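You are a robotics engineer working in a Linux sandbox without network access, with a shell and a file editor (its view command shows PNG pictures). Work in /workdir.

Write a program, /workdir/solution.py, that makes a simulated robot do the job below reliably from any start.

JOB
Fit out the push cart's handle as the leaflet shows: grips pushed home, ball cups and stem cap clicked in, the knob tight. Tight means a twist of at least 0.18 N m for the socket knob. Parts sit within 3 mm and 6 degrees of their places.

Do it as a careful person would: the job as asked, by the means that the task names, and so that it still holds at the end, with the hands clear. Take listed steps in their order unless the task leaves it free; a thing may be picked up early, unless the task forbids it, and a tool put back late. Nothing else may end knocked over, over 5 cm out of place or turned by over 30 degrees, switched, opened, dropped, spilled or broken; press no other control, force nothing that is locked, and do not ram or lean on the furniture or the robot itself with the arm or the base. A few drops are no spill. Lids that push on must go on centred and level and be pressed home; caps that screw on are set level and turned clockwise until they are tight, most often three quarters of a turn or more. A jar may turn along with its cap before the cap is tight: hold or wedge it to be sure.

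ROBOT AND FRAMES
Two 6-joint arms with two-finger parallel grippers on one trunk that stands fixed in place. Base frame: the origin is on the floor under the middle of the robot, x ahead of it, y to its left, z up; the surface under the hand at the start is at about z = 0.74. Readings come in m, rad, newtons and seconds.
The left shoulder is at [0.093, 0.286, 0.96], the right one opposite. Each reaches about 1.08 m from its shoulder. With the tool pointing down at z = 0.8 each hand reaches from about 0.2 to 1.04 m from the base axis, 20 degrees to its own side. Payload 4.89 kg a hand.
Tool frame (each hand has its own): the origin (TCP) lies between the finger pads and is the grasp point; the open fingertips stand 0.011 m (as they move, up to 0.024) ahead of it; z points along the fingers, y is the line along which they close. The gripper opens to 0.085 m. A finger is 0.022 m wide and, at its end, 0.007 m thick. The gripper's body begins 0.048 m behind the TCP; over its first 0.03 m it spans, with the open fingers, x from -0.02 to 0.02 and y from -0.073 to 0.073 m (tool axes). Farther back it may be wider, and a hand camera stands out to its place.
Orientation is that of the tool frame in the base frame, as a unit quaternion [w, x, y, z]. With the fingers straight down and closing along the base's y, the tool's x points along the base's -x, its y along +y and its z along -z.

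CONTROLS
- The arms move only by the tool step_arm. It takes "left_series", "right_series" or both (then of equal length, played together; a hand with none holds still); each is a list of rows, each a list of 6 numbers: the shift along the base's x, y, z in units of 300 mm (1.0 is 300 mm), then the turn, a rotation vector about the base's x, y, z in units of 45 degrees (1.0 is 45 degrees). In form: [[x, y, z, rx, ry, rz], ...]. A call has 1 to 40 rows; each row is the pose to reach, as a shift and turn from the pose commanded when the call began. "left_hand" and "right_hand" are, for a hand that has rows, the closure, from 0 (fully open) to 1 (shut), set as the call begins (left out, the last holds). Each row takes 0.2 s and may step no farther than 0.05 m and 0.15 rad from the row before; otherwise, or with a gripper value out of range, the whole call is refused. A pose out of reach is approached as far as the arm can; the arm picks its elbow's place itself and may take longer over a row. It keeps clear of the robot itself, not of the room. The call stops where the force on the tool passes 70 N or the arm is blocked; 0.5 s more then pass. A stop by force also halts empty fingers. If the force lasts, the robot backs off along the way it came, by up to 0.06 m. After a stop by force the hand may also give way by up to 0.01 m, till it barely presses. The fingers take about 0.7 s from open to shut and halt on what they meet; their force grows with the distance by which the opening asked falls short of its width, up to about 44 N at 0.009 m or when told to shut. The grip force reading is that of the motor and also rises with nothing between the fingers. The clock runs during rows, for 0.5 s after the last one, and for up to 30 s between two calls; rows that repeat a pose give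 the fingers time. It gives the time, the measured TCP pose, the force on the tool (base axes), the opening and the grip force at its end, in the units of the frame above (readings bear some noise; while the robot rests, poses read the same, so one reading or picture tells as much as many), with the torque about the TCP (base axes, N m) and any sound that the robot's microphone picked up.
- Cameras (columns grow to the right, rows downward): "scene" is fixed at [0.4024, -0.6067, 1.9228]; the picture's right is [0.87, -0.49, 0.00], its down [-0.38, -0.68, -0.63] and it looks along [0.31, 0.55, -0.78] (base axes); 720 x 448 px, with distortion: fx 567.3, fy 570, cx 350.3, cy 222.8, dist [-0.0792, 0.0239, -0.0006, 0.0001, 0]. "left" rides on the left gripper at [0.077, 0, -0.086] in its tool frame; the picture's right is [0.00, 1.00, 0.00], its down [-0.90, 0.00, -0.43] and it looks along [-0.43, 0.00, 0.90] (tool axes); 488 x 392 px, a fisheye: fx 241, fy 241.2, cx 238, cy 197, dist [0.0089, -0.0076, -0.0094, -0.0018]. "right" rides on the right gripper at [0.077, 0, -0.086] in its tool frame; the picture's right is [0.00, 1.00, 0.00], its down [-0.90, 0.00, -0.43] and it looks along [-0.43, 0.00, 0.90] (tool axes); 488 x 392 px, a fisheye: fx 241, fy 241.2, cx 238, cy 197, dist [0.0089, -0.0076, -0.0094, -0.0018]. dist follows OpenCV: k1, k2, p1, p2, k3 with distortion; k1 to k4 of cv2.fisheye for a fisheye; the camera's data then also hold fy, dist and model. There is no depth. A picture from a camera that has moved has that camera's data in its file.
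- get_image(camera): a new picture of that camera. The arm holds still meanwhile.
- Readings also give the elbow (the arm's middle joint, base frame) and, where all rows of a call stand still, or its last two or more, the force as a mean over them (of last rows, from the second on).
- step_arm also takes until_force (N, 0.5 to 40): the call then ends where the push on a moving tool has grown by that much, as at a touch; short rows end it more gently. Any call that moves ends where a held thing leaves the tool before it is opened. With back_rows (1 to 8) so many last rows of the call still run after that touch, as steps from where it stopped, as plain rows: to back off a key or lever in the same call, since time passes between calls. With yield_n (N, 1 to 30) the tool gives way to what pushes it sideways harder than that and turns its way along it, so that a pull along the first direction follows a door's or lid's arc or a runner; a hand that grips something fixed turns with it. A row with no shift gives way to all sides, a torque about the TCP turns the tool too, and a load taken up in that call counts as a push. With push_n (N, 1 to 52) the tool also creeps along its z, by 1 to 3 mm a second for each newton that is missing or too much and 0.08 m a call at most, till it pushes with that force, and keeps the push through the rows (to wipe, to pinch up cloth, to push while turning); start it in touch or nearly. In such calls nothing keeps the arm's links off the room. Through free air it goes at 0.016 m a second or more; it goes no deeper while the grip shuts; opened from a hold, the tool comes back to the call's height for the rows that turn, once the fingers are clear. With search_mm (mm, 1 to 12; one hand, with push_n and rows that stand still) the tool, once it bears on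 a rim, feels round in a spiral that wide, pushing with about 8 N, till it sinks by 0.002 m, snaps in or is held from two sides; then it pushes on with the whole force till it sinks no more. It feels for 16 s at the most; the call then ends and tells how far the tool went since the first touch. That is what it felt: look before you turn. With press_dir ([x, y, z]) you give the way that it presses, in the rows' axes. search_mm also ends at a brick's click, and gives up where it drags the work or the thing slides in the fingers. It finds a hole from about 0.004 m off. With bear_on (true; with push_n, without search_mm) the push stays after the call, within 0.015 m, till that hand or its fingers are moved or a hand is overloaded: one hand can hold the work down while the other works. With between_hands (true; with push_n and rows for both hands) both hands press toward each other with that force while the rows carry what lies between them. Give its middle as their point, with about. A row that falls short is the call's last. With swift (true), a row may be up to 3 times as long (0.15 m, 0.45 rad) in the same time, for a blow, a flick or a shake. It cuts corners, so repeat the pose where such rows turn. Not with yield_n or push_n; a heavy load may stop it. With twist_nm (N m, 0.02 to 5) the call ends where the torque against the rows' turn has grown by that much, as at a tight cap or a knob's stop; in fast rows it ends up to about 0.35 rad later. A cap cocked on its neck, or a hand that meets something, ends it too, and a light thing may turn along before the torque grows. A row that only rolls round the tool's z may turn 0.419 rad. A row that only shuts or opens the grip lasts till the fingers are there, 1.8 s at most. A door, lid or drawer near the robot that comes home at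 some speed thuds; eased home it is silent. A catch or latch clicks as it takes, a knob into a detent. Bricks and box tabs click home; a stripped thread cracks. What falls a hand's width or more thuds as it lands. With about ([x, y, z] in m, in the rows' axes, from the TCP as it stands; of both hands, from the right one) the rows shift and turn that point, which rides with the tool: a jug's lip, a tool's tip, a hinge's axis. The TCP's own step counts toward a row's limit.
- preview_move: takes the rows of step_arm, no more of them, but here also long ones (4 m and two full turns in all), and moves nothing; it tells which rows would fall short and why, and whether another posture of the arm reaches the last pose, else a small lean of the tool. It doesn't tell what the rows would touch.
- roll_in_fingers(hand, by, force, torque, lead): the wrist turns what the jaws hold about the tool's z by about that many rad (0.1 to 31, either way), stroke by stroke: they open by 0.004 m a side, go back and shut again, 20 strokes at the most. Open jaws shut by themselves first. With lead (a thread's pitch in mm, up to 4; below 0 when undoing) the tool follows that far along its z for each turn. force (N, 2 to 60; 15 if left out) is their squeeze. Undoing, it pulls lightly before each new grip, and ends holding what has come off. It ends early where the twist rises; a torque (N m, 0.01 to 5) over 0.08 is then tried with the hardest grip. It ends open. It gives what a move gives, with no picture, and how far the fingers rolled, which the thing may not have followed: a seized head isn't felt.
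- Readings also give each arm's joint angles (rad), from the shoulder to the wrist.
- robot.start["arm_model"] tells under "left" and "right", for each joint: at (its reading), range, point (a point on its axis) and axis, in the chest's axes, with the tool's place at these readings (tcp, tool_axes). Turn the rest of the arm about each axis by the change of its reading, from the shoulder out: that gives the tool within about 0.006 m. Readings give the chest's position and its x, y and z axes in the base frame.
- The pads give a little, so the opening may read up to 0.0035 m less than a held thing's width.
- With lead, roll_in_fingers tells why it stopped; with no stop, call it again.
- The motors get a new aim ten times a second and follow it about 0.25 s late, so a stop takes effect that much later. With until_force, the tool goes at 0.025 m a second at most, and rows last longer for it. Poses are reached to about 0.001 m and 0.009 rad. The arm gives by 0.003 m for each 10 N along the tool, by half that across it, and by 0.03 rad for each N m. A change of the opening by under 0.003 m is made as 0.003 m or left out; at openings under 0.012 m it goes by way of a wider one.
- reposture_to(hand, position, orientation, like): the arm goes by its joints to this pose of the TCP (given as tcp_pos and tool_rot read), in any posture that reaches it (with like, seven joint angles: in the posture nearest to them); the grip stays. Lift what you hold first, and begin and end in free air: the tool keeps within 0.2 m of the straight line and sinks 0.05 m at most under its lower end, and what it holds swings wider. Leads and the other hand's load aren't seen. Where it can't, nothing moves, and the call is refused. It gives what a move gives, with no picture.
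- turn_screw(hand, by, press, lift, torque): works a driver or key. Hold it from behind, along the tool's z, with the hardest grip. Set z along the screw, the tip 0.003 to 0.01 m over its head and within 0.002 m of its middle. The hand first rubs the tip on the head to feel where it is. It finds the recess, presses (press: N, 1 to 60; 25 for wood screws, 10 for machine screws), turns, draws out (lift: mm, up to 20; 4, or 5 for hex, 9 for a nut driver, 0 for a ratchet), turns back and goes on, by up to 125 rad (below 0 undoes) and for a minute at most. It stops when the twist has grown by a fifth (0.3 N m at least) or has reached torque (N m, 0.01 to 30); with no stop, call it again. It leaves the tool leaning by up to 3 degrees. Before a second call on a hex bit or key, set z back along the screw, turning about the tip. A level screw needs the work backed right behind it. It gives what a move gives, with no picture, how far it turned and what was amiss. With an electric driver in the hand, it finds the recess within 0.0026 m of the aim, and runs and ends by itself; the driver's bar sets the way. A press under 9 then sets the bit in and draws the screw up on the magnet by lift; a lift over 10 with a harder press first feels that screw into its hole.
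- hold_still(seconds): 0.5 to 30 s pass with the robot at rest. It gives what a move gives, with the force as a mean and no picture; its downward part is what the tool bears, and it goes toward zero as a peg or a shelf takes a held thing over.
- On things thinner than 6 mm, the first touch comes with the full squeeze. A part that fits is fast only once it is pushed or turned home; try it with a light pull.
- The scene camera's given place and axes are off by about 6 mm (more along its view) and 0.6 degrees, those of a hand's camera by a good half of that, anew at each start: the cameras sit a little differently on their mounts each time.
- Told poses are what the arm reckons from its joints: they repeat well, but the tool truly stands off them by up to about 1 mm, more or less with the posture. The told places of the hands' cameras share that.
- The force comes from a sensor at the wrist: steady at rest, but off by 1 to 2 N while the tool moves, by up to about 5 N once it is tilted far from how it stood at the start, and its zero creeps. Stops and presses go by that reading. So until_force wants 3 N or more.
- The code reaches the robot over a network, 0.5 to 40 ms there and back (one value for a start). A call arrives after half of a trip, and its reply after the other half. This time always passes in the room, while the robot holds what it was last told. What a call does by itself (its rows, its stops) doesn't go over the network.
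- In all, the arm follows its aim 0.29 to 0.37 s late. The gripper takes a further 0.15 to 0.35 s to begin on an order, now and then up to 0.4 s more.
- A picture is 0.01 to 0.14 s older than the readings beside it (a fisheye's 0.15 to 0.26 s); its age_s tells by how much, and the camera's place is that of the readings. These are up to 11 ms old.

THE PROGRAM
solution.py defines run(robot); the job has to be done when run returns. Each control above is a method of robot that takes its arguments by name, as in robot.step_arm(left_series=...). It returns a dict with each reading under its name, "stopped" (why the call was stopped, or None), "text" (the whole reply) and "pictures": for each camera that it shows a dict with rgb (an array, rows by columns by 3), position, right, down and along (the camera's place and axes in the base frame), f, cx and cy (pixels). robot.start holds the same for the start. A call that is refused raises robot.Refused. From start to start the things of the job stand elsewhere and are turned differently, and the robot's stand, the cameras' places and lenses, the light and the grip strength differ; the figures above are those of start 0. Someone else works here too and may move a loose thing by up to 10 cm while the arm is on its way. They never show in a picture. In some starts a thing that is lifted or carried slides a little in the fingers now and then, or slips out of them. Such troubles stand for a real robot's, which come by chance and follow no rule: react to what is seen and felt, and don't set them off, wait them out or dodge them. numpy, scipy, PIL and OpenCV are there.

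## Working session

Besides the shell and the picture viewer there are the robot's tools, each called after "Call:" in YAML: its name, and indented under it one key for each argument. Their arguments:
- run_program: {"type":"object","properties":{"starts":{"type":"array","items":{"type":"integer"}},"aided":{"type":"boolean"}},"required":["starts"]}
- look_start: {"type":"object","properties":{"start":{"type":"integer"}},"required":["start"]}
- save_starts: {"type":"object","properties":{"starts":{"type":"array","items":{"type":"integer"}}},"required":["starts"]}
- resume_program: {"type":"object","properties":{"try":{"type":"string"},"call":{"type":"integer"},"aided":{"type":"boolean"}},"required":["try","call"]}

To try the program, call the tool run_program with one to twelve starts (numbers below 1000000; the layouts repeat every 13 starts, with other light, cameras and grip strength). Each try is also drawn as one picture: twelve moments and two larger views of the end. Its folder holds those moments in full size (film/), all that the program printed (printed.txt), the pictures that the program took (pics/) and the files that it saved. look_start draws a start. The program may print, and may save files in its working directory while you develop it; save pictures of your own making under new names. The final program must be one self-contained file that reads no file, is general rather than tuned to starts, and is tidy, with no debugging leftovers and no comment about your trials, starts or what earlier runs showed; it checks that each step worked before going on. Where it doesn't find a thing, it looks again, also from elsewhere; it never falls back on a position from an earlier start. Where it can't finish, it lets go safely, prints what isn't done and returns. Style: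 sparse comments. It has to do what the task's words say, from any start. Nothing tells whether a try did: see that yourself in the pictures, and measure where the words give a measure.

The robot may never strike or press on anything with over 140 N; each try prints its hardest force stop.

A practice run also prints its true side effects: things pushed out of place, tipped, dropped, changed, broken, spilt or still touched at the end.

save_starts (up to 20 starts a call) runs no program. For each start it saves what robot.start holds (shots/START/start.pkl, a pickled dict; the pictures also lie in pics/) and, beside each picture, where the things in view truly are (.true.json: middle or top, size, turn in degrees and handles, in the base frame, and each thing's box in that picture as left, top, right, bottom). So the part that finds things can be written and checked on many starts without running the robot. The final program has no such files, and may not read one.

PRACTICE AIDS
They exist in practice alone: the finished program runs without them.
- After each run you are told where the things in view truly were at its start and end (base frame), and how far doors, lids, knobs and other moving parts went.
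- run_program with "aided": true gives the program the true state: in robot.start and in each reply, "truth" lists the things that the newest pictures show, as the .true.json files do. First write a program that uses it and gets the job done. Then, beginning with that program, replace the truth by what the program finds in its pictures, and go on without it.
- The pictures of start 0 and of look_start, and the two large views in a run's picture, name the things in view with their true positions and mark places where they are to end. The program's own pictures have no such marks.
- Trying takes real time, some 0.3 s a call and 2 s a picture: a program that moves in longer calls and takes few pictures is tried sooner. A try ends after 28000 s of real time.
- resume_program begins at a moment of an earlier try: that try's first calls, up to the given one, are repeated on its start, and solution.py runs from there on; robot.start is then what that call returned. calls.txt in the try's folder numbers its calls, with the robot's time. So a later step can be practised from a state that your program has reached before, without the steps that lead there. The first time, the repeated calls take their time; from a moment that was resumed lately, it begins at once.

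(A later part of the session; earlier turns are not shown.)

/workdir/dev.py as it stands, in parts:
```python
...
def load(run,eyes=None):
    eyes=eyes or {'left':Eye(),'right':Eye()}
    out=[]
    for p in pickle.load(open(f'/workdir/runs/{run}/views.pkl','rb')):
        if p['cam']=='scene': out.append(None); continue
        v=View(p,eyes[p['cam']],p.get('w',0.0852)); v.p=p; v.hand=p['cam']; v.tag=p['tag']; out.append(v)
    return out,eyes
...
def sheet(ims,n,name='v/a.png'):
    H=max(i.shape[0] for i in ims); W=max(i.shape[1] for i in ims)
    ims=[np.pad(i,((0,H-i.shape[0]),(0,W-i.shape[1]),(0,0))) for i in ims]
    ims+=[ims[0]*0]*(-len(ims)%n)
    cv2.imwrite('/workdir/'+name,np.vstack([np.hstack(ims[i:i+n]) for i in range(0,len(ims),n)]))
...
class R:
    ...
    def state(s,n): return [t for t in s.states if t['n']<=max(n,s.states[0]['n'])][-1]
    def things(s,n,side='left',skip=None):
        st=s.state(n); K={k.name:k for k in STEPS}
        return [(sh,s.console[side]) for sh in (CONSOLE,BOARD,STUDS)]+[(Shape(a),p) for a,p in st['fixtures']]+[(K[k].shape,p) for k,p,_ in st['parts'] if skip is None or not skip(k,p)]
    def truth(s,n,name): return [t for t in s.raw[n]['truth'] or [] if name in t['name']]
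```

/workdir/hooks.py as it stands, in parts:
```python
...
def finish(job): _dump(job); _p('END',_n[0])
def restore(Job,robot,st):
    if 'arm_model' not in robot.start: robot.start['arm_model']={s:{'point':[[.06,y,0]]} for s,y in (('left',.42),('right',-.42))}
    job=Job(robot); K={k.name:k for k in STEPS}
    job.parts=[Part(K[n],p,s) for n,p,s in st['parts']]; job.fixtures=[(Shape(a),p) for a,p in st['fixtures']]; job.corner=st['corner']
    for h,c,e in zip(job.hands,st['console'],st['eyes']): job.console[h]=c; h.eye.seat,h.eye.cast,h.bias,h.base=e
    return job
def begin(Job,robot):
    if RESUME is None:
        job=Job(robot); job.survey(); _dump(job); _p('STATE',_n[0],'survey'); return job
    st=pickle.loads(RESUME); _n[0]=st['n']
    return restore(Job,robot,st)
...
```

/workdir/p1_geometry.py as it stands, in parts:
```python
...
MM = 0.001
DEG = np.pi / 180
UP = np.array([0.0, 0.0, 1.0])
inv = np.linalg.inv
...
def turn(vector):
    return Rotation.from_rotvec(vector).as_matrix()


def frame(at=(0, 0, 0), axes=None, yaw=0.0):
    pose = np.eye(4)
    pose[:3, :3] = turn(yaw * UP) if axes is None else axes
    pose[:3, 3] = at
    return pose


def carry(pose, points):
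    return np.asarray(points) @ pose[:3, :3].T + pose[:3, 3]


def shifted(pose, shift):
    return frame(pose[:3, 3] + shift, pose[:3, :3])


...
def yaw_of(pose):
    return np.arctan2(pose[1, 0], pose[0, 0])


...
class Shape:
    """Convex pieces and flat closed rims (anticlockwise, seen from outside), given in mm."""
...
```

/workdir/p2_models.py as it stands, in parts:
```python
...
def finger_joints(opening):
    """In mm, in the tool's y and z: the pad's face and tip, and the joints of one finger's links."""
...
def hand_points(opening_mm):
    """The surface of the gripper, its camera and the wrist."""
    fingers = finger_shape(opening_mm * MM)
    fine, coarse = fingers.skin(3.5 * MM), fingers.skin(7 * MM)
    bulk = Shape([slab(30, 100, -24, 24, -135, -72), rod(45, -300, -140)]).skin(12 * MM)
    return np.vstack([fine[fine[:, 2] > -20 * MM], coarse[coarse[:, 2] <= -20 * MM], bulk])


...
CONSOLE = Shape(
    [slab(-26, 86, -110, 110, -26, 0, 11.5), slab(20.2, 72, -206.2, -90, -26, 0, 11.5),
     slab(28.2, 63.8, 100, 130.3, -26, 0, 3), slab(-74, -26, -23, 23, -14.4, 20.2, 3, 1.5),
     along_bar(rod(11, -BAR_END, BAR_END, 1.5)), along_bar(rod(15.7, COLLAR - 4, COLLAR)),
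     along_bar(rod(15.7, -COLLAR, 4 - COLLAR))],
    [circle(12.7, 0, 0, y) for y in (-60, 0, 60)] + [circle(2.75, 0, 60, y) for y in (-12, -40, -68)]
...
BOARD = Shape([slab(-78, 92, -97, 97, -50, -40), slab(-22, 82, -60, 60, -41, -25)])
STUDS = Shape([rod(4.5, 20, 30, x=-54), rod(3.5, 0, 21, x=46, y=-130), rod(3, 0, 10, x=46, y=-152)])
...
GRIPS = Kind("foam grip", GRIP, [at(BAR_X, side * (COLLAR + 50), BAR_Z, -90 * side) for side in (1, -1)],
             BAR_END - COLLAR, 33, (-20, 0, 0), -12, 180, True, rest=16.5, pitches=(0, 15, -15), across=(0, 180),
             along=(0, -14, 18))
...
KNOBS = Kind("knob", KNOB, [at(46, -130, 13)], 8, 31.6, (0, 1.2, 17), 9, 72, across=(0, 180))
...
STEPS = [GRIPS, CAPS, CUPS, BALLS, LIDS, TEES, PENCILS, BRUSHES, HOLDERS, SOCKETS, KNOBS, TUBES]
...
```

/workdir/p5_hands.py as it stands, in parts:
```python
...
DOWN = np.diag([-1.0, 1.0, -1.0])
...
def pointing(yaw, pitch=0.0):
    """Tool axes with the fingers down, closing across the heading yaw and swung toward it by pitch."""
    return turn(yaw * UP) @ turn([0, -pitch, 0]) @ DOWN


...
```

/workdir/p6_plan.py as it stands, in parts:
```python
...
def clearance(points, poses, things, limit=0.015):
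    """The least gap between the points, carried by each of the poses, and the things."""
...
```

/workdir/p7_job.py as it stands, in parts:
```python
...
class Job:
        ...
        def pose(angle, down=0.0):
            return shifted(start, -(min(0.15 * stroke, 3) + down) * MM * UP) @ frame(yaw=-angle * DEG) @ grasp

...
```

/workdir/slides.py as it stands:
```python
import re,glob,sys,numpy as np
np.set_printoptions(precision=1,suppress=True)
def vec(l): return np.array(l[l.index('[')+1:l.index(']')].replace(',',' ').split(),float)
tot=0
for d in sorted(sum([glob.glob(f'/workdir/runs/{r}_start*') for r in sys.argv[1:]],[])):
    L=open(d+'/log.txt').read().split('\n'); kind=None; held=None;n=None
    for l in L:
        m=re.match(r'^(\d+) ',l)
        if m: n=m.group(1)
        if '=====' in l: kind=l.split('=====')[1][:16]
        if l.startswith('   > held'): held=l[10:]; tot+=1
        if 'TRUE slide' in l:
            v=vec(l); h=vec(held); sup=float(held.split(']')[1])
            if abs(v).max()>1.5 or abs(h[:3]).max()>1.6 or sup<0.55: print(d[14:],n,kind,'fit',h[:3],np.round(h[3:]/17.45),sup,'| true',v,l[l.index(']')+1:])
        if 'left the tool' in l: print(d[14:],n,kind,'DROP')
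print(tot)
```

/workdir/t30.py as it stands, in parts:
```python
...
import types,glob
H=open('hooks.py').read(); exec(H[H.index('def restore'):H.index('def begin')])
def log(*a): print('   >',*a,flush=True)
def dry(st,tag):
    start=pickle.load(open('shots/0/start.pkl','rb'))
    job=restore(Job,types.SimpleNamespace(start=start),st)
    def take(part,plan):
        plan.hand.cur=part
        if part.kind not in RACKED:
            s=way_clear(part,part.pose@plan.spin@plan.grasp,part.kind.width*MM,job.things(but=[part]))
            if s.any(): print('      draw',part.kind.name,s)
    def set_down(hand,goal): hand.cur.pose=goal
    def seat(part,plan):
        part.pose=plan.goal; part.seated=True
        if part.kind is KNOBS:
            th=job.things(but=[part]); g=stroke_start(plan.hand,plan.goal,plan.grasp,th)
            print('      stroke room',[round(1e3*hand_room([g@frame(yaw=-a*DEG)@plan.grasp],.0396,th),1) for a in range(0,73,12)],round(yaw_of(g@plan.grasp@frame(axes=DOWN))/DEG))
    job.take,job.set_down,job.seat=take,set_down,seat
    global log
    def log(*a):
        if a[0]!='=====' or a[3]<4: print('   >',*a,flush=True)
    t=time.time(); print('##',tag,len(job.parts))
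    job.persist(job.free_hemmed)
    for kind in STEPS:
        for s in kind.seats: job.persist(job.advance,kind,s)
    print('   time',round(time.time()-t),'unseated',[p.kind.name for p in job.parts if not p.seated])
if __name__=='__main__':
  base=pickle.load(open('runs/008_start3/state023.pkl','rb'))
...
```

```bash
cd /workdir; python3 slides.py 012 | cut -c1-200; ls runs/012_start4 | head -80 | tr '\n' ' '
```

```text
012_start10 45  foam grip left  fit [ 0.1  0.1 -1.8] [0. 2. 0.] 0.95 | true [ 2.  1. -0.]  tilt 0 pitch 0
012_start10 80  ball cup left 1 fit [ 0.1 -0.1  0. ] [ 0.  0. -0.] 0.91 | true [0. 2. 0.]  tilt 0 pitch 0
012_start10 155  golf ball left  fit [-0.3 -0.1 -0.1] [-0. -0. -0.] 0.91 | true [ 1.  2. -0.]  tilt 0 pitch 15
012_start10 171  lid left 15.0 0 fit [-0.1  0.3  3.5] [ 0. -0. -0.] 0.79 | true [2. 1. 4.]  tilt 0 pitch 0
012_start10 263  drink holder le DROP
012_start11 32  foam grip left  fit [ 3.1  0.1 -4. ] [-0.  2. -0.] 0.8 | true [ 3. -0.  0.]  tilt 1 pitch 0
012_start11 63  foam grip left  fit [ 0.2  0.1 -1.4] [-0.  0. -0.] 0.79 | true [2. 0. 1.]  tilt 0 pitch 0
012_start11 80  stem cap left 9 fit [ 0.   0.1 -0. ] [ 0. -0. -0.] 0.88 | true [0. 2. 1.]  tilt 0 pitch 0
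012_start11 94  ball cup left 1 fit [-0.3  0.1 -0.1] [-0. -0.  0.] 0.88 | true [ 1.  2. -1.]  tilt 1 pitch 0
012_start11 140  golf ball left  fit [0.5 0.  0.1] [-0. -0. -0.] 0.76 | true [ 2.  1. -0.]  tilt 1 pitch 0
012_start11 153  golf ball left  fit [-0.1  0.3 -0.1] [ 0. -0.  0.] 0.85 | true [2. 1. 0.]  tilt 0 pitch 1
012_start11 167  golf ball left  fit [-0.   0.2 -0. ] [0. 0. 0.] 0.75 | true [2. 1. 0.]  tilt 1 pitch 1
012_start11 181  lid left 15.0 1 fit [-0.1  0.3 -0.1] [-0. -0. -0.] 0.66 | true [3. 1. 1.]  tilt 0 pitch 0
012_start11 199  golf tee right  fit [ 0.1  0.2 -0. ] [-0.  0. -0.] 0.87 | true [-1.  2.  1.]  tilt 1 pitch 16
012_start11 213  golf tee right  fit [ 0.2  0.  -0. ] [0. 0. 0.] 0.88 | true [-2.  2.  0.]  tilt 1 pitch 15
012_start11 241  pencil right 15 fit [0.1 0.1 0. ] [ 0. -0.  0.] 0.89 | true [-1.  2.  0.]  tilt 0 pitch 15
012_start11 256  brush right 15. fit [0.2 0.1 0.1] [ 0. -0.  0.] 0.62 | true [-3.  1.  1.]  tilt 0 pitch 24
012_start11 272  drink holder le fit [-1.4 -0.1  0.6] [0. 0. 0.] 0.82 | true [-0.  1.  2.]  tilt 0 pitch 0
012_start11 299  drink holder le fit [-0.1 -0.1 -0.1] [ 0. -0. -0.] 0.7 | true [2. 1. 0.]  tilt 1 pitch 1
012_start11 309  drink holder le fit [ 0.1 -0.1 -0.1] [ 0. -0. -0.] 0.72 | true [ 2.  1. -0.]  tilt 0 pitch 1
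012_start11 321  drink holder le fit [-0.2  0.1 -0.1] [-0.  0. -0.] 0.89 | true [0. 2. 0.]  tilt 0 pitch 0
012_start11 336  umbrella socket fit [0.3 0.1 0.2] [ 0. -0.  0.] 0.93 | true [-1.  2.  0.]  tilt 0 pitch 0
012_start12 168  lid left 15.0 1 fit [ 0.3  0.1 -0. ] [ 0.  0. -0.] 0.86 | true [2. 0. 0.]  tilt 0 pitch 0
012_start12 250  brush left 9.2  fit [-0.  -0.4 -0. ] [0. 0. 0.] 0.79 | true [ 2.  1. -1.]  tilt 0 pitch 25
012_start14 113  ball cup left 1 DROP
012_start14 170  golf ball left  fit [ 0.1  0.1 -1.8] [ 0. -0. -0.] 0.81 | true [ 0.  0. -1.]  tilt 9 pitch 0
012_start14 179  golf ball left  fit [ 0.  -0.  -3.8] [-0.  0.  0.] 0.9 | true [ 1.  0. -4.]  tilt 14 pitch 1
012_start14 188  golf ball left  fit [  0.1   0.  -12.6] [0. 0. 0.] 0.94 | true [  0.  -1. -12.]  tilt 18 pitch 0
012_start14 198  golf ball left  fit [ 0.1 -0.  -2.1] [ 0. -0.  0.] 0.95 | true [-0. -1. -2.]  tilt 24 pitch 0
012_start14 210  golf ball left  fit [ 0.1 -0.3 -5.5] [-0. -0. -0.] 0.82 | true [ 1. -1. -6.]  tilt 23 pitch 0
012_start14 228  golf ball left  fit [ 0.1  0.  -1.5] [-0. -0.  0.] 0.77 | true [ 1. -0. -2.]  tilt 33 pitch 0
012_start14 237  golf ball left  fit [ 0.1 -0.  -1.7] [-0. -0.  0.] 0.85 | true [ 0. -1. -1.]  tilt 40 pitch 0
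012_start14 247  golf ball left  fit [ 0.1 -0.  -4.5] [0. 0. 0.] 0.88 | true [ 0.  0. -4.]  tilt 44 pitch 0
012_start14 286  golf ball left  fit [ 1.2  0.2 -2.3] [ 0. -0. -0.] 0.79 | true [ 2. -1. -1.]  tilt 46 pitch 0
012_start14 296  golf ball left  fit [ 0.  -0.1 -3.6] [ 0. -0.  0.] 0.91 | true [-0. -1. -2.]  tilt 53 pitch 0
012_start14 317  golf ball left  fit [ 0.1  0.1 -1.6] [ 0. -0. -0.] 0.82 | true [ 0. -0. -2.]  tilt 51 pitch 0
012_start14 326  golf ball left  fit [ 0.   0.  -1.8] [0. 0. 0.] 0.84 | true [ 1.  0. -1.]  tilt 53 pitch 0
012_start14 335  golf ball left  fit [ 0.1 -0.  -4. ] [-0.  0.  0.] 0.86 | true [ 0. -0. -3.]  tilt 59 pitch 0
012_start14 345  golf ball left  fit [ 0.1 -0.  -2.3] [-0. -0. -0.] 0.91 | true [ 0. -0. -1.]  tilt 61 pitch 0
012_start14 471  lid left 15.0 1 fit [ 0.  -0.1 -0.1] [ 0. -0. -0.] 0.67 | true [ 2. -0. -1.]  tilt 1 pitch 1
012_start14 476  lid left 15.0 1 fit [ 0.1 -0.3  1.9] [-0. -0.  0.] 0.71 | true [1. 0. 3.]  tilt 1 pitch 1
012_start14 514  lid left 15.0 1 fit [-1.7 -0.1 -1. ] [-0. -8.  0.] 0.76 | true [0. 1. 0.]  tilt 8 pitch 0
012_start14 569  pencil right 15 fit [0.1 0.4 0. ] [ 0.  0. -0.] 0.69 | true [-3. -0.  0.]  tilt 0 pitch 16
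012_start15 32  aside drink hol fit [-0.7 -0.4 -0.1] [ 0. -0.  0.] 0.52 | true [-0.  1. -1.]  tilt 1 pitch 15
012_start15 166  golf ball left  fit [-0.1 -0.2 -0. ] [-0.  0.  0.] 0.77 | true [ 2. -0. -0.]  tilt 0 pitch 15
012_start15 179  golf ball left  fit [0.4 0.  0.1] [-0. -0. -0.] 0.85 | true [2. 1. 0.]  tilt 1 pitch 0
012_start15 196  lid left 15.0 1 fit [-0.1  0.  -0.1] [ 0. -0.  0.] 0.76 | true [ 2. -0.  0.]  tilt 0 pitch 0
012_start15 212  golf tee right  fit [-0.1  0.2  0. ] [ 0. -0.  0.] 0.88 | true [ 2.  0. -0.]  tilt 0 pitch 16
012_start15 226  golf tee right  fit [ 0.2 -0.4 -0. ] [1. 0. 0.] 0.84 | true [ 3. -0. -1.]  tilt 2 pitch 17
012_start15 240  golf tee right  fit [-0.   0.4 -0.1] [-0.  0. -0.] 0.85 | true [ 3.  1. -1.]  tilt 2 pitch 17
012_start15 269  brush right 15. fit [-0.2  0.1 -0.1] [ 0. -0. -0.] 0.7 | true [ 2.  0. -0.]  tilt 0 pitch 25
012_start15 285  drink holder le fit [-0.2 -0.2 -1.6] [ 0.  0. -1.] 0.71 | true [ 0.  1. -1.]  tilt 1 pitch 15
012_start18 50  foam grip right fit [ 0.1  0.1 -0.1] [ 0. -0. -0.] 0.76 | true [ 2. -0. -1.]  tilt 0 pitch 0
012_start18 192  golf tee right  fit [ 0.   0.7 -0.1] [-1.  0. -0.] 0.82 | true [ 2. -0. -0.]  tilt 1 pitch 25
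012_start18 222  golf tee right  fit [-0.3  0.8  0. ] [-0. -0. -0.] 0.92 | true [ 2. -0. -0.]  tilt 1 pitch 15
012_start20 214  golf ball left  fit [0.4 0.2 0.1] [-0.  0.  0.] 0.88 | true [ 2. -0.  1.]  tilt 1 pitch 0
012_start20 275  golf tee right  fit [ 0.3  0.1 -0.1] [ 0.  0. -0.] 0.89 | true [ 2. -1. -0.]  tilt 2 pitch 17
012_start4 111  golf ball left  fit [-0.5 -0.1 -0.1] [-0. -0.  0.] 0.88 | true [ 2.  1. -1.]  tilt 1 pitch 15
012_start4 126  golf ball left  fit [-0.2 -0.1 -0.1] [ 0. -0. -0.] 0.88 | true [2. 0. 0.]  tilt 1 pitch 0
012_start4 141  golf ball left  fit [-0.6 -0.1 -0.1] [-0.  0.  0.] 0.82 | true [ 2. -0. -1.]  tilt 0 pitch 15
012_start4 157  lid left 13.7 1 fit [-0.1  0.1 -0.1] [-0. -0.  0.] 0.86 | true [ 2. -0.  0.]  tilt 0 pitch 0
012_start8 190  golf tee right  fit [0.1 1.7 0. ] [-1. -0. -0.] 0.67 | true [-1. -1.  0.]  tilt 2 pitch 16
012_start8 206  golf tee right  fit [ 0.1  0.5 -0. ] [ 0.  0. -0.] 0.82 | true [ 2. -2. -1.]  tilt 2 pitch 17
012_start8 220  golf tee right  fit [ 0.2 -0.8 -0. ] [ 1.  0. -0.] 0.8 | true [ 2. -2. -0.]  tilt 3 pitch 16
012_start8 234  pencil right 15 fit [0.  0.3 0. ] [-0. -0. -0.] 0.77 | true [-1. -2.  1.]  tilt 0 pitch 15
012_start8 279  umbrella socket fit [0.1 0.3 0.2] [ 0.  0. -0.] 0.93 | true [-1. -2. -1.]  tilt 0 pitch 0
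012_start8 292  umbrella tube r fit [ 0.1 -0.1  0. ] [ 0. -0.  0.] 0.74 | true [-2. -2.  1.]  tilt 0 pitch 0
268
calls.txt d026_take.jpg d032_aim.jpg d043_done.jpg d045_take.jpg d051_aim.jpg d057_done.jpg d059_take.jpg d065_aim.jpg d073_done.jpg d075_take.jpg d081_aim.jpg d087_done.jpg d089_take.jpg d095_aim.jpg d103_done.jpg d105_take.jpg d111_aim.jpg d118_done.jpg d120_take.jpg d126_aim.jpg d133_done.jpg d135_take.jpg d141_aim.jpg d148_done.jpg d150_take.jpg d157_aim.jpg d163_done.jpg d166_take.jpg d172_aim.jpg d179_done.jpg d181_take.jpg d187_aim.jpg d194_done.jpg d196_take.jpg d202_aim.jpg d209_done.jpg d211_take.jpg d217_aim.jpg d225_done.jpg d227_take.jpg d233_aim.jpg d238_done.jpg d241_take.jpg d247_aim.jpg d254_done.jpg d257_take.jpg d263_aim.jpg d268_done.jpg d270_take.jpg d276_aim.jpg d392_done.jpg d394_take.jpg d400_aim.jpg d405_done.jpg film film.png log.txt notes.pkl pics printed.txt solution.py state023.pkl state043.pkl state057.pkl state073.pkl state087.pkl state103.pkl state118.pkl state133.pkl state148.pkl state163.pkl state179.pkl state194.pkl state209.pkl state225.pkl state238.pkl state254.pkl state268.pkl state392.pkl 
```

View /workdir/start0/pics/000_scene.png

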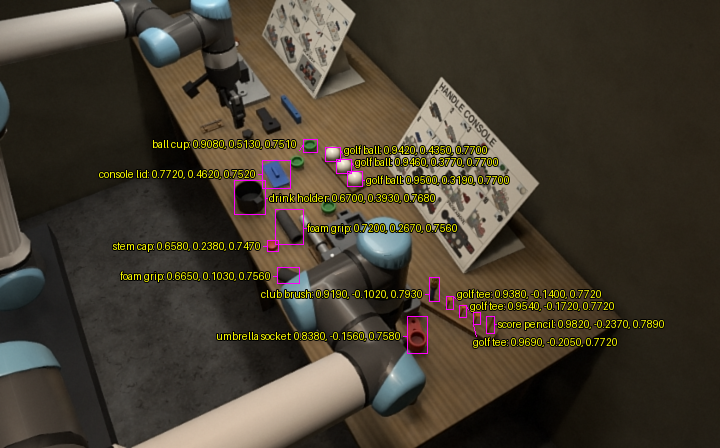

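```bash
cd /workdir && cat > top.py <<'E'
exec(open('dev.py').read())
def top(st,size=3,box=(0.62,1.02,-0.30,0.56),extra=()):
    K={k.name:k for k in STEPS}
    H=int((box[1]-box[0])*1000*size/2); W=int((box[3]-box[2])*1000*size/2)
    im=np.full((H,W,3),235,np.uint8)
    def px(p): return np.c_[(box[3]-p[:,1])*500*size,(box[1]-p[:,0])*500*size].astype(np.int32)
    col=dict(grey=(120,120,120),dark=(30,30,30),red=(0,0,220),green=(0,160,0),white=(200,200,200),blue=(220,80,0),orange=(0,130,255),yellow=(0,200,220))
    items=[(s,st['console'][0]) for s in (BOARD,CONSOLE,STUDS)]+[(Shape(a),p) for a,p in st['fixtures']]+[(K[k].shape,p) for k,p,_ in st['parts']]+list(extra)
    for s,p in items:
        w=carry(p,s.points)
        for pc in s.pieces: cv2.polylines(im,[cv2.convexHull(px(w[pc]))],True,col.get(s.colour,(150,190,220)),1 if s.colour in(None,'grey') else 2)
    return im
if __name__=='__main__':
    ims=[]
    for a in sys.argv[1:]:
        r=R(a.split(':')[0]); st=r.state(int(a.split(':')[1])) if ':' in a else r.states[0]
        im=top(st,1.6); cv2.putText(im,a,(4,16),0,.55,(0,0,0),1); ims.append(im)
    sheet(ims,2)
E
python3 top.py 012_4 012_9 012_10 012_12 012_8 012_8:286
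```

```text
(no output)
```

View /workdir/v/a.png

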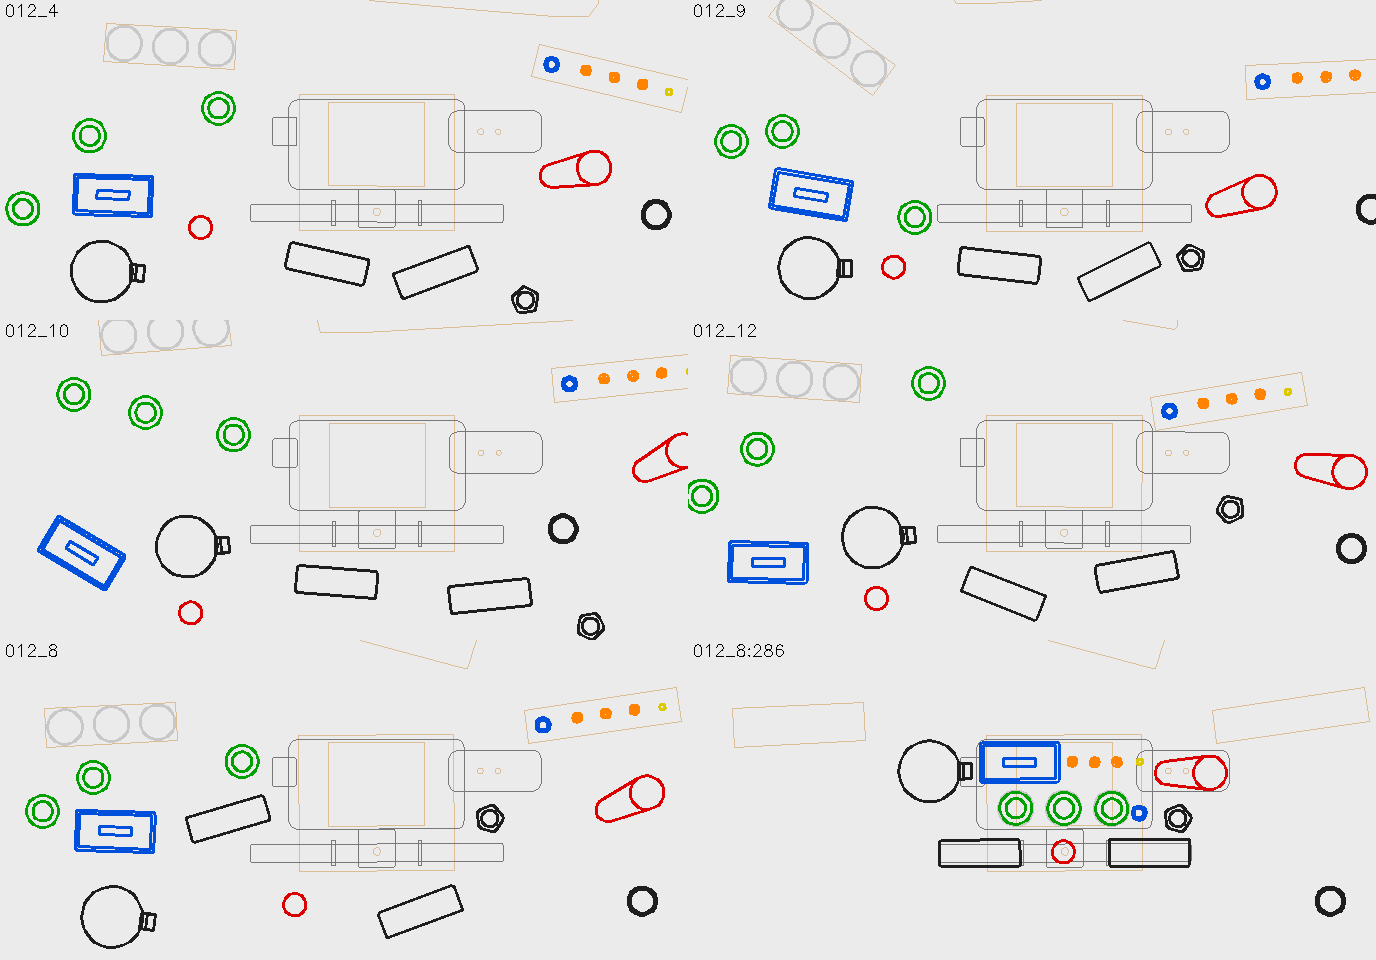

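```bash
cd /workdir && cat > t34.py <<'E'
exec(open('dev.py').read())
import types
H=open('hooks.py').read(); exec(H[H.index('def restore'):H.index('def begin')])
start=pickle.load(open('shots/0/start.pkl','rb'))
def job_of(a,n=0):
    r=R(a); return restore(Job,types.SimpleNamespace(start=start),r.state(n))
def log(*a): print('   >',*a,flush=True)
if __name__=='__main__':
  job=job_of('012_8'); part=[p for p in job.parts if p.kind is KNOBS][0]; th=job.things(but=[part]); print(part.pose[:3,3],yaw_of(part.pose)/DEG)
  print(carry(inv(job.console[job.hands[0]]),part.pose[:3,3])*1e3)
  for tipz in (9,14):
   for pitch in (0,15,30,45,60):
    row=[]
    for yaw in range(0,360,15):
        ax=pointing(yaw*DEG,pitch*DEG); ahead=finger_joints(.032)[1]
        beyond=(17-tipz-11*abs(np.sin(pitch*DEG)))/np.cos(pitch*DEG); beyond=max(beyond,0)
        p=part.pose[:3,3]+.017*UP+(beyond-ahead)*MM*ax[:,2]
        T=frame(p,ax)
        row.append(int(round(1e3*clearance(hand_points(38),[T],th))))
    print(tipz,pitch,row)
  for a in ('012_4','012_9','012_10','012_12'):
    job=job_of(a)
    for part in [p for p in job.parts if p.kind is GRIPS]:
        th=job.things(but=[part]); print(a,part.pose[:3,3],yaw_of(part.pose)/DEG)
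        for roll in (0,10,15,20,25):
            row=[]
            for al in (-34,-20,0,20,34):
                best=-99
                for sg in (1,-1):
                    T=part.pose@frame(axes=turn([sg*roll*DEG,0,0]))@frame([al*MM,0,0],DOWN)
                    t=min(12,(14.5-28*np.sin(roll*DEG))/np.cos(roll*DEG))
                    T=shifted(T,T[:3,2]*(t-finger_joints(.033)[1])*MM)
                    best=max(best,1e3*clearance(hand_points(41),[shifted(T,-T[:3,2]*h*MM) for h in (0,12,25,45)],th))
                row.append(round(best))
            print('   roll',roll,'tip',round(t,1),row)
E
python3 t34.py
```

```text
[ 0.7967 -0.0521  0.74  ] 38.36884796036768
[ -13.4261 -141.1646  -49.1758]
9 0 [-2, -3, -4, -9, -9, -10, -8, -10, -9, -5, -1, -3, -2, -3, -4, -9, -9, -10, -8, -10, -9, -5, -1, -3]
9 15 [-2, -6, -10, -10, -10, -10, -8, -5, -4, -4, -4, -2, -2, -4, -5, -5, -4, -9, -8, -10, -10, -10, -6, -3]
9 30 [-11, -10, -9, -10, -10, -9, -5, -7, -10, -10, -10, -9, -5, -9, -10, -11, -10, -8, -11, -15, -12, -10, -8, -8]
9 45 [-8, -9, -9, -10, -10, -7, -10, -12, -13, -13, -13, -13, -12, -13, -13, -13, -13, -13, -13, -13, -13, -14, -15, -8]
9 60 [-10, -10, -10, -10, -9, -3, -12, -13, -13, -13, -13, -13, -17, -26, -13, -13, -13, -13, -13, -15, -13, -14, -13, -11]
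14 0 [-2, -3, -1, -4, -6, -6, -6, -6, -6, -4, -1, -3, -2, -3, -1, -4, -6, -6, -6, -6, -6, -4, -1, -3]
14 15 [-2, -5, -10, -10, -9, -7, -4, -2, -3, -1, 0, -2, -2, -4, -4, -1, -3, -5, -7, -9, -11, -10, -8, -3]
14 30 [-8, -10, -10, -9, -10, -7, -3, -6, -8, -8, -8, -8, -5, -8, -8, -8, -8, -7, -11, -14, -13, -10, -10, -6]
14 45 [-8, -10, -10, -11, -10, -7, -10, -12, -13, -13, -13, -12, -12, -12, -13, -13, -13, -13, -13, -13, -13, -14, -15, -8]
14 60 [-10, -10, -10, -10, -9, -3, -12, -13, -13, -13, -13, -13, -17, -26, -13, -13, -13, -13, -13, -15, -13, -14, -13, -11]
012_4 [0.6902 0.1512 0.7566] 77.50955947327738
   roll 0 tip 12 [-2, -2, -1, -5, -8]
   roll 10 tip 9.8 [9, 8, 5, 5, 3]
   roll 15 tip 7.5 [14, 14, 11, 7, 7]
   roll 20 tip 5.2 [15, 15, 12, 11, 10]
   roll 25 tip 2.9 [15, 15, 15, 14, 14]
012_4 [0.6798 0.0156 0.7565] 110.52979405114301
   roll 0 tip 12 [-3, 2, 7, 11, 13]
   roll 10 tip 9.8 [7, 12, 15, 15, 15]
   roll 15 tip 7.5 [9, 14, 15, 15, 15]
   roll 20 tip 5.2 [11, 15, 15, 15, 15]
   roll 25 tip 2.9 [15, 15, 15, 15, 15]
012_9 [0.6881 0.1708 0.7565] 83.56357088971905
   roll 0 tip 12 [0, 0, 1, -1, -3]
   roll 10 tip 9.8 [10, 10, 9, 10, 8]
   roll 15 tip 7.5 [15, 15, 13, 11, 11]
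   roll 20 tip 5.2 [15, 15, 14, 13, 13]
   roll 25 tip 2.9 [15, 15, 15, 15, 15]
012_9 [0.6802 0.0208 0.7565] 116.3200024407616
   roll 0 tip 12 [-5, 1, 4, 13, 13]
   roll 10 tip 9.8 [5, 10, 14, 15, 15]
   roll 15 tip 7.5 [8, 11, 15, 15, 15]
   roll 20 tip 5.2 [11, 13, 15, 15, 15]
   roll 25 tip 2.9 [15, 15, 15, 15, 15]
012_10 [0.6926 0.1392 0.7565] 85.29817530463096
   roll 0 tip 12 [-9, -9, -4, -6, -6]
   roll 10 tip 9.8 [0, 0, 2, 2, 4]
   roll 15 tip 7.5 [5, 5, 8, 8, 7]
   roll 20 tip 5.2 [11, 11, 12, 12, 11]
   roll 25 tip 2.9 [15, 15, 15, 15, 15]
012_10 [ 0.6749 -0.0525  0.7565] 96.26107805528541
   roll 0 tip 12 [11, 11, 12, 14, 15]
   roll 10 tip 9.8 [15, 15, 15, 15, 15]
   roll 15 tip 7.5 [15, 15, 15, 15, 15]
   roll 20 tip 5.2 [15, 15, 15, 15, 15]
   roll 25 tip 2.9 [15, 15, 15, 15, 15]
012_12 [ 0.7051 -0.0006  0.7565] 100.39207052233242
   roll 0 tip 12 [-10, -9, -10, -10, -10]
   roll 10 tip 9.8 [-5, -4, -2, -2, 1]
   roll 15 tip 7.5 [1, 3, 5, 5, 4]
   roll 20 tip 5.2 [4, 7, 10, 10, 11]
   roll 25 tip 2.9 [6, 8, 12, 11, 12]
012_12 [0.6781 0.1657 0.7565] 68.74974341205927
   roll 0 tip 12 [15, 12, 8, 3, -2]
   roll 10 tip 9.8 [15, 15, 15, 12, 8]
   roll 15 tip 7.5 [15, 15, 15, 14, 10]
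   roll 20 tip 5.2 [15, 15, 15, 15, 12]
   roll 25 tip 2.9 [15, 15, 15, 15, 15]
```

```bash
cd /workdir && grep -n "=====" runs/012_start14/log.txt | head -20; awk '/^10[5-9] |^11[0-9] |^12[0-9] |^13[0-9] /,/xxxx/' runs/012_start14/log.txt | sed -n 1,125p | cut -c1-200
```

```text
29:   > ===== foam grip left 1.6 3.15
63:   > ===== aside umbrella tube right [0.6598, -0.1583, 0.74] 15.0
82:   > ===== foam grip left 11.7 0.43
116:   > ===== stem cap left 9.7 1.21
144:   > ===== ball cup left 10.4 1.25
180:   > ===== ball cup left 15.0 1.31
198:   > ===== ball cup left 8.1 1.32
237:   > ===== ball cup left 3.4 2.53
265:   > ===== golf ball left 8.4 0.23
353:   > ===== golf ball left 7.5 0.23
441:   > ===== golf ball left 7.5 0.23
529:   > ===== golf ball left 6.8 0.29
617:   > ===== golf ball left 7.0 0.23
705:   > ===== golf ball left 10.0 0.29
736:   > ===== golf ball left 8.7 0.26
760:   > ===== golf ball left 10.0 0.18
786:   > ===== lid left 15.0 1.15
815:   > ===== lid left 15.0 1.14
845:   > ===== lid left 15.0 1.14
875:   > ===== lid left 15.0 1.14
105 l 6  t 212.7 [0.8111, 0.0298, 0.8591] F [1.1, 0.5, -0.9] M [-0.05, 0.16, -0.02] w 0.0452 0.0
106 look left
   > seated [-0.22 -0.14 -0.04  2.73  7.4   0.  ] 0.88
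   > TRUE [0.809, 0.03, 0.791] -84.0 0
STATE 106 ball cup
   > ===== ball cup left 15.0 1.31
107 l 12 {left_hand: 0.35} t 216.6 [0.8422, 0.4305, 0.8045] F [1.1, 0.1, -0.1] M [0.0, 0.15, 0.0] w 0.056 0.1
108 look left
   > sighted ball cup [ 0.45 -0.01 -0.01  0.    0.    0.  ] 0.96
109 l 1  t 217.5 [0.8422, 0.4302, 0.798] F [0.2, 0.0, -0.8] M [0.0, 0.05, 0.01] w 0.056 0.1
110 l 3 {until_force: 6} t 219.0 [0.8428, 0.4314, 0.7748] F [0.5, 0.5, 0.2] M [-0.06, 0.09, 0.03] w 0.056 0.0
111 l 1 {left_hand: 1.0} t 220.9 [0.8428, 0.4315, 0.7749] F [0.8, 0.2, 0.2] M [-0.02, 0.12, 0.03] w 0.0392 44.7
   > grasp miss [-0.11 -0.52 -0.44 -5.39  2.09 -0.2 ] 0.0392
112 l 3  t 222.1 [0.8427, 0.4311, 0.7986] F [0.6, 0.1, -0.3] M [-0.01, 0.1, -0.01] w 0.0392 43.6
113 l 20  t 224.1 [0.8346, 0.3466, 0.8605] F [0.8, -0.3, -0.2] M [0.04, 0.12, 0.0] w 0.0 35.6
   | heard: thud
   | stopped in row 8 (left hand): the held thing left the tool
   > TROUBLE the part left the fingers
114 l 5 {left_hand: 0.0} t 225.7 [0.8546, 0.3466, 0.9496] F [0.0, 0.6, -0.6] M [-0.09, 0.02, -0.02] w 0.0852 0.1
115 look left
116 l 12 {left_hand: 0.0} t 228.8 [0.8541, 0.3462, 0.95] F [0.4, -0.1, -0.1] M [0.02, 0.07, -0.01] w 0.0852 0.0
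117 look left
   > refound ball cup [0.8794, 0.3996, 0.74]
   > ===== ball cup left 8.1 1.32
118 l 12 {left_hand: 0.35} t 232.8 [0.8799, 0.3988, 0.8048] F [0.3, 0.3, 0.1] M [-0.05, 0.04, 0.01] w 0.056 0.0
119 look left
   > sighted ball cup [ 1.2  -0.85 -0.    0.    0.    0.  ] 0.67
120 l 1  t 233.8 [0.8807, 0.399, 0.7988] F [0.7, 0.0, 0.0] M [-0.01, 0.11, 0.01] w 0.056 0.0
121 l 3 {until_force: 6} t 235.3 [0.8819, 0.3986, 0.7742] F [0.6, 0.4, 0.5] M [-0.06, 0.11, 0.02] w 0.056 0.1
122 l 1 {left_hand: 1.0} t 237.4 [0.8819, 0.3984, 0.7746] F [0.1, 0.8, 0.2] M [-0.11, 0.04, 0.01] w 0.04 43.4
   > grasp miss [-0.68  0.23  0.    0.01  8.19  7.03] 0.04
123 l 3  t 238.6 [0.8818, 0.3984, 0.7989] F [0.8, 0.2, -0.6] M [-0.02, 0.13, 0.0] w 0.04 43.3
124 l 19  t 243.3 [0.8101, 0.0907, 0.8364] F [0.6, 0.1, 0.3] M [0.01, 0.09, 0.0] w 0.04 43.6
125 look left
   > held [-0.23 -0.2  -0.03 -0.   -0.14 -0.  ] 0.59
   > console [ 0.28 -0.2   0.22  0.    0.    0.  ] 0.87
126 l 2  t 244.6 [0.8101, 0.0898, 0.8263] F [0.6, 0.6, 0.4] M [-0.08, 0.09, 0.01] w 0.04 43.4
127 l 1  t 245.4 [0.8109, 0.091, 0.8278] F [0.7, 0.3, -0.9] M [-0.06, 0.11, 0.01] w 0.04 43.1
128 l 1  t 246.2 [0.8098, 0.0909, 0.8265] F [1.1, 0.1, -0.1] M [-0.02, 0.17, 0.01] w 0.04 44.1
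129 l 4 {until_force: 4} t 247.3 [0.8102, 0.0898, 0.8243] F [0.1, 0.0, 0.7] M [0.02, -0.01, 0.0] w 0.04 43.6
   | stopped in row 3 (left hand): touch
   > first touch True 9.89 [ 0.19  0.59 -9.89  1.22 -3.2   1.39]
130 l 2 {push_n: 10, search_mm: 4} t 253.5 [0.8119, 0.093, 0.8182] F [0.8, -0.1, 1.6] M [-0.01, 0.2, 0.01] w 0.04 43.2
   | the left tool went since the first touch: [0.0017, 0.0031, -0.0056]
   | stopped in row 2 (left hand): it sank and bears again, or is held from two sides
131 l 4 {until_force: 4} t 254.6 [0.8118, 0.093, 0.8182] F [1.2, 0.0, 0.7] M [-0.03, 0.16, -0.01] w 0.04 44.3
   | stopped in row 3 (left hand): touch
   > searched 3.8 [ -1.41  -2.61  -3.79  -2.8  -21.16 -10.66]
132 l 10 {until_force: 28} t 256.7 [0.8125, 0.0926, 0.8169] F [-0.1, 0.2, 3.2] M [-0.01, 0.03, 0.01] w 0.04 43.6
   | stopped in row 8 (left hand): touch
   > pressed 2.5 0
133 l 1 {left_hand: 0.46} t 257.9 [0.8128, 0.0928, 0.8163] F [0.3, -0.4, 0.1] M [0.06, 0.05, 0.01] w 0.0456 0.1
134 l 6  t 259.7 [0.8122, 0.093, 0.8615] F [0.6, -0.3, -0.7] M [0.03, 0.11, 0.01] w 0.0456 0.1
135 l 6 {left_hand: 0.69} t 261.5 [0.8099, 0.09, 0.8404] F [0.4, 0.2, 0.3] M [-0.03, 0.06, 0.01] w 0.0256 0.1
136 l 12 {until_force: 28} t 264.4 [0.8105, 0.0895, 0.826] F [1.1, 0.8, 4.1] M [-0.05, 0.06, 0.0] w 0.0256 0.0
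   | stopped in row 12 (left hand): touch
   > fingertips -0.15011749066795588 0
137 l 4  t 265.8 [0.8094, 0.0907, 0.86] F [0.0, 0.1, -0.7] M [0.01, 0.01, -0.01] w 0.0256 0.0
138 look left
   > seated [ 1.02 -0.34  0.02  3.43 10.94  0.  ] 0.39
   > TRUE [0.809, 0.03, 0.791] -84.0 0
STATE 138 ball cup
   > ===== ball cup left 3.4 2.53
139 l 10 {left_hand: 0.35} t 270.2 [0.8271, 0.2413, 0.8046] F [0.6, 0.5, 0.0] M [-0.08, 0.09, 0.01] w 0.0556 0.1
140 look left
   > sighted ball cup [ 0.21 -0.77 -0.01  0.    0.    0.  ] 0.92
141 l 1  t 271.1 [0.8263, 0.24, 0.7984] F [0.1, 0.6, -0.3] M [-0.06, 0.04, 0.01] w 0.0556 0.2
142 l 3 {until_force: 6} t 272.7 [0.8269, 0.2412, 0.7752] F [0.4, 0.4, 0.0] M [-0.07, 0.08, 0.0] w 0.0556 0.0
143 l 1 {left_hand: 1.0} t 273.9 [0.8268, 0.2412, 0.7751] F [0.8, 0.3, 0.2] M [-0.03, 0.11, 0.01] w 0.0396 43.8
   > grasp miss [ 0.04 -0.66 -0.03 -0.79  0.03  1.41] 0.0396
144 l 3  t 275.1 [0.8272, 0.2413, 0.7998] F [0.6, -0.4, -0.4] M [0.06, 0.11, -0.02] w 0.0396 43.1
145 l 13  t 278.4 [0.8081, 0.1506, 0.8363] F [0.7, -0.2, -0.3] M [0.05, 0.11, 0.0] w 0.0396 43.6
146 look left
   > held [ 0.03 -0.17  0.02 -0.78  0.23 -0.  ] 0.84
   > console [ 0.22 -0.38  0.04  0.    0.    0.  ] 0.86
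147 l 2  t 279.6 [0.8097, 0.1499, 0.8266] F [0.3, -0.1, -0.2] M [0.02, 0.06, 0.0] w 0.0396 44.0
148 l 1  t 280.4 [0.8098, 0.1499, 0.8267] F [0.4, 0.0, -0.3] M [0.0, 0.09, 0.02] w 0.0396 43.1
149 l 4 {until_force: 4} t 281.8 [0.8094, 0.1504, 0.8162] F [-0.4, -0.1, 1.5] M [-0.06, 0.0, 0.0] w 0.0396 43.6
   | stopped in row 4 (left hand): touch
   > first touch True 1.77 [-0.07 -0.2  -1.77  0.01  4.04 -1.52]
150 l 10 {until_force: 28} t 283.9 [0.8093, 0.1502, 0.8149] F [-1.2, 0.4, 3.6] M [-0.05, 0.06, 0.0] w 0.0392 43.0
   | heard: snap
   | stopped in row 8 (left hand): touch
   > pressed 0.47 1
151 l 1 {left_hand: 0.46} t 285.1 [0.8094, 0.1503, 0.8138] F [1.0, 0.3, -0.2] M [-0.04, 0.15, 0.01] w 0.0452 0.0
152 l 6  t 286.9 [0.8096, 0.15, 0.8592] F [1.0, -0.1, -0.5] M [0.0, 0.17, 0.01] w 0.0452 0.0
153 look left
   > seated [-0.01 -0.03 -0.03  2.08  7.84  0.  ] 0.98
   > TRUE [0.809, 0.03, 0.791] -84.0 0
STATE 153 golf ball
   > ===== golf ball left 8.4 0.23
154 l 11 {left_hand: 0.31} t 290.5 [0.9209, 0.5228, 0.8275] F [0.6, 0.0, -0.4] M [0.0, 0.1, -0.01] w 0.0592 0.0
155 look left
   > sighted golf ball [ 0.22 -0.65  0.    0.    0.    0.  ] 0.88
156 l 1  t 291.4 [0.9213, 0.5219, 0.8211] F [1.0, 0.1, -0.1] M [-0.01, 0.16, 0.01] w 0.0592 0.0
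157 l 4 {until_force: 6} t 293.6 [0.9211, 0.5219, 0.7809] F [0.3, -0.1, -0.4] M [0.04, 0.07, 0.01] w 0.0592 0.0
158 l 1 {left_hand: 1.0} t 295.7 [0.9211, 0.522, 0.781] F [0.3, 0.0, -0.1] M [0.05, 0.08, 0.02] w 0.0424 41.2
   > grasp miss [ 0.14 -0.04  0.1  -5.29 -4.23 -0.14] 0.0424
159 l 3  t 296.9 [0.9214, 0.5217, 0.8047] F [0.5, 0.4, -1.3] M [-0.04, 0.09, -0.02] w 0.0424 42.2
160 l 23  t 302.2 [0.8094, 0.0909, 0.8471] F [0.4, 0.5, -1.0] M [-0.07, 0.07, 0.01] w 0.0424 41.7
161 look left
   > held [ 0.15 -0.21  0.02 -0.01 -0.   -0.  ] 0.78
   > TRUE slide [1.0, 0.0, 0.0] tilt 1 pitch 0
   > console [0.21 0.12 0.24 0.   0.   0.  ] 0.86
162 l 3  t 303.6 [0.8094, 0.0908, 0.8439] F [-2.4, 1.4, 13.2] M [-0.02, 0.18, 0.01] w 0.0424 42.4
163 l 1  t 304.4 [0.8104, 0.0908, 0.8436] F [-3.8, 2.3, 25.1] M [0.06, 0.28, 0.01] w 0.0424 43.1
164 l 1  t 305.2 [0.8119, 0.0905, 0.8434] F [-1.5, 3.5, 35.9] M [0.07, 0.11, 0.0] w 0.0424 43.1
165 l 5 {until_force: 4} t 306.2 [0.812, 0.0903, 0.8426] F [0.4, 0.4, 1.3] M [-0.16, 0.19, 0.0] w 0.0424 41.9
   | stopped in row 3 (left hand): touch
   > first touch True 14.2 [ -2.17   0.43 -14.2   -0.95   4.98   1.44]
166 l 2 {push_n: 10, search_mm: 4} t 323.5 [0.8115, 0.0907, 0.8424] F [0.3, -2.4, 6.9] M [-0.08, 0.07, 0.01] w 0.0424 42.3
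   | the left tool went since the first touch: [-0.0006, 0.0003, 0.0]
167 l 4 {until_force: 4} t 324.5 [0.8114, 0.0915, 0.8426] F [0.8, 0.1, 1.6] M [-0.09, 0.1, 0.0] w 0.0424 42.5
   | stopped in row 3 (left hand): touch
   > searched 14.2 [ -1.57  -0.77 -14.2    3.04  -3.04   5.41]
168 l 2  t 325.5 [0.8108, 0.0919, 0.8498] F [-0.1, 0.4, -1.3] M [-0.06, 0.02, -0.01] w 0.0424 42.3
169 l 3  t 326.7 [0.8102, 0.0905, 0.8467] F [0.6, 0.3, -0.3] M [-0.03, 0.12, -0.01] w 0.0424 42.2
170 look left
   > held [ 0.05  0.11 -1.81  0.   -0.   -0.  ] 0.81
   > TRUE slide [0.0, 0.0, -1.0] tilt 9 pitch 0
   > console [ 0.38 -0.22  0.39  0.    0.    0.  ] 0.82
171 l 3  t 328.1 [0.81, 0.0904, 0.8424] F [-1.4, 1.2, 12.9] M [-0.02, 0.25, -0.01] w 0.0424 42.6
172 l 1  t 328.9 [0.8105, 0.0904, 0.8423] F [-1.7, 1.1, 25.5] M [-0.02, 0.22, 0.0] w 0.0424 42.7
173 l 1  t 329.8 [0.8107, 0.0904, 0.8422] F [-1.4, 2.0, 36.8] M [0.01, 0.23, 0.0] w 0.0424 42.8
174 l 5 {until_force: 4} t 330.8 [0.8112, 0.0904, 0.8395] F [0.4, 0.6, -1.0] M [-0.09, 0.09, -0.01] w 0.0424 41.7
```

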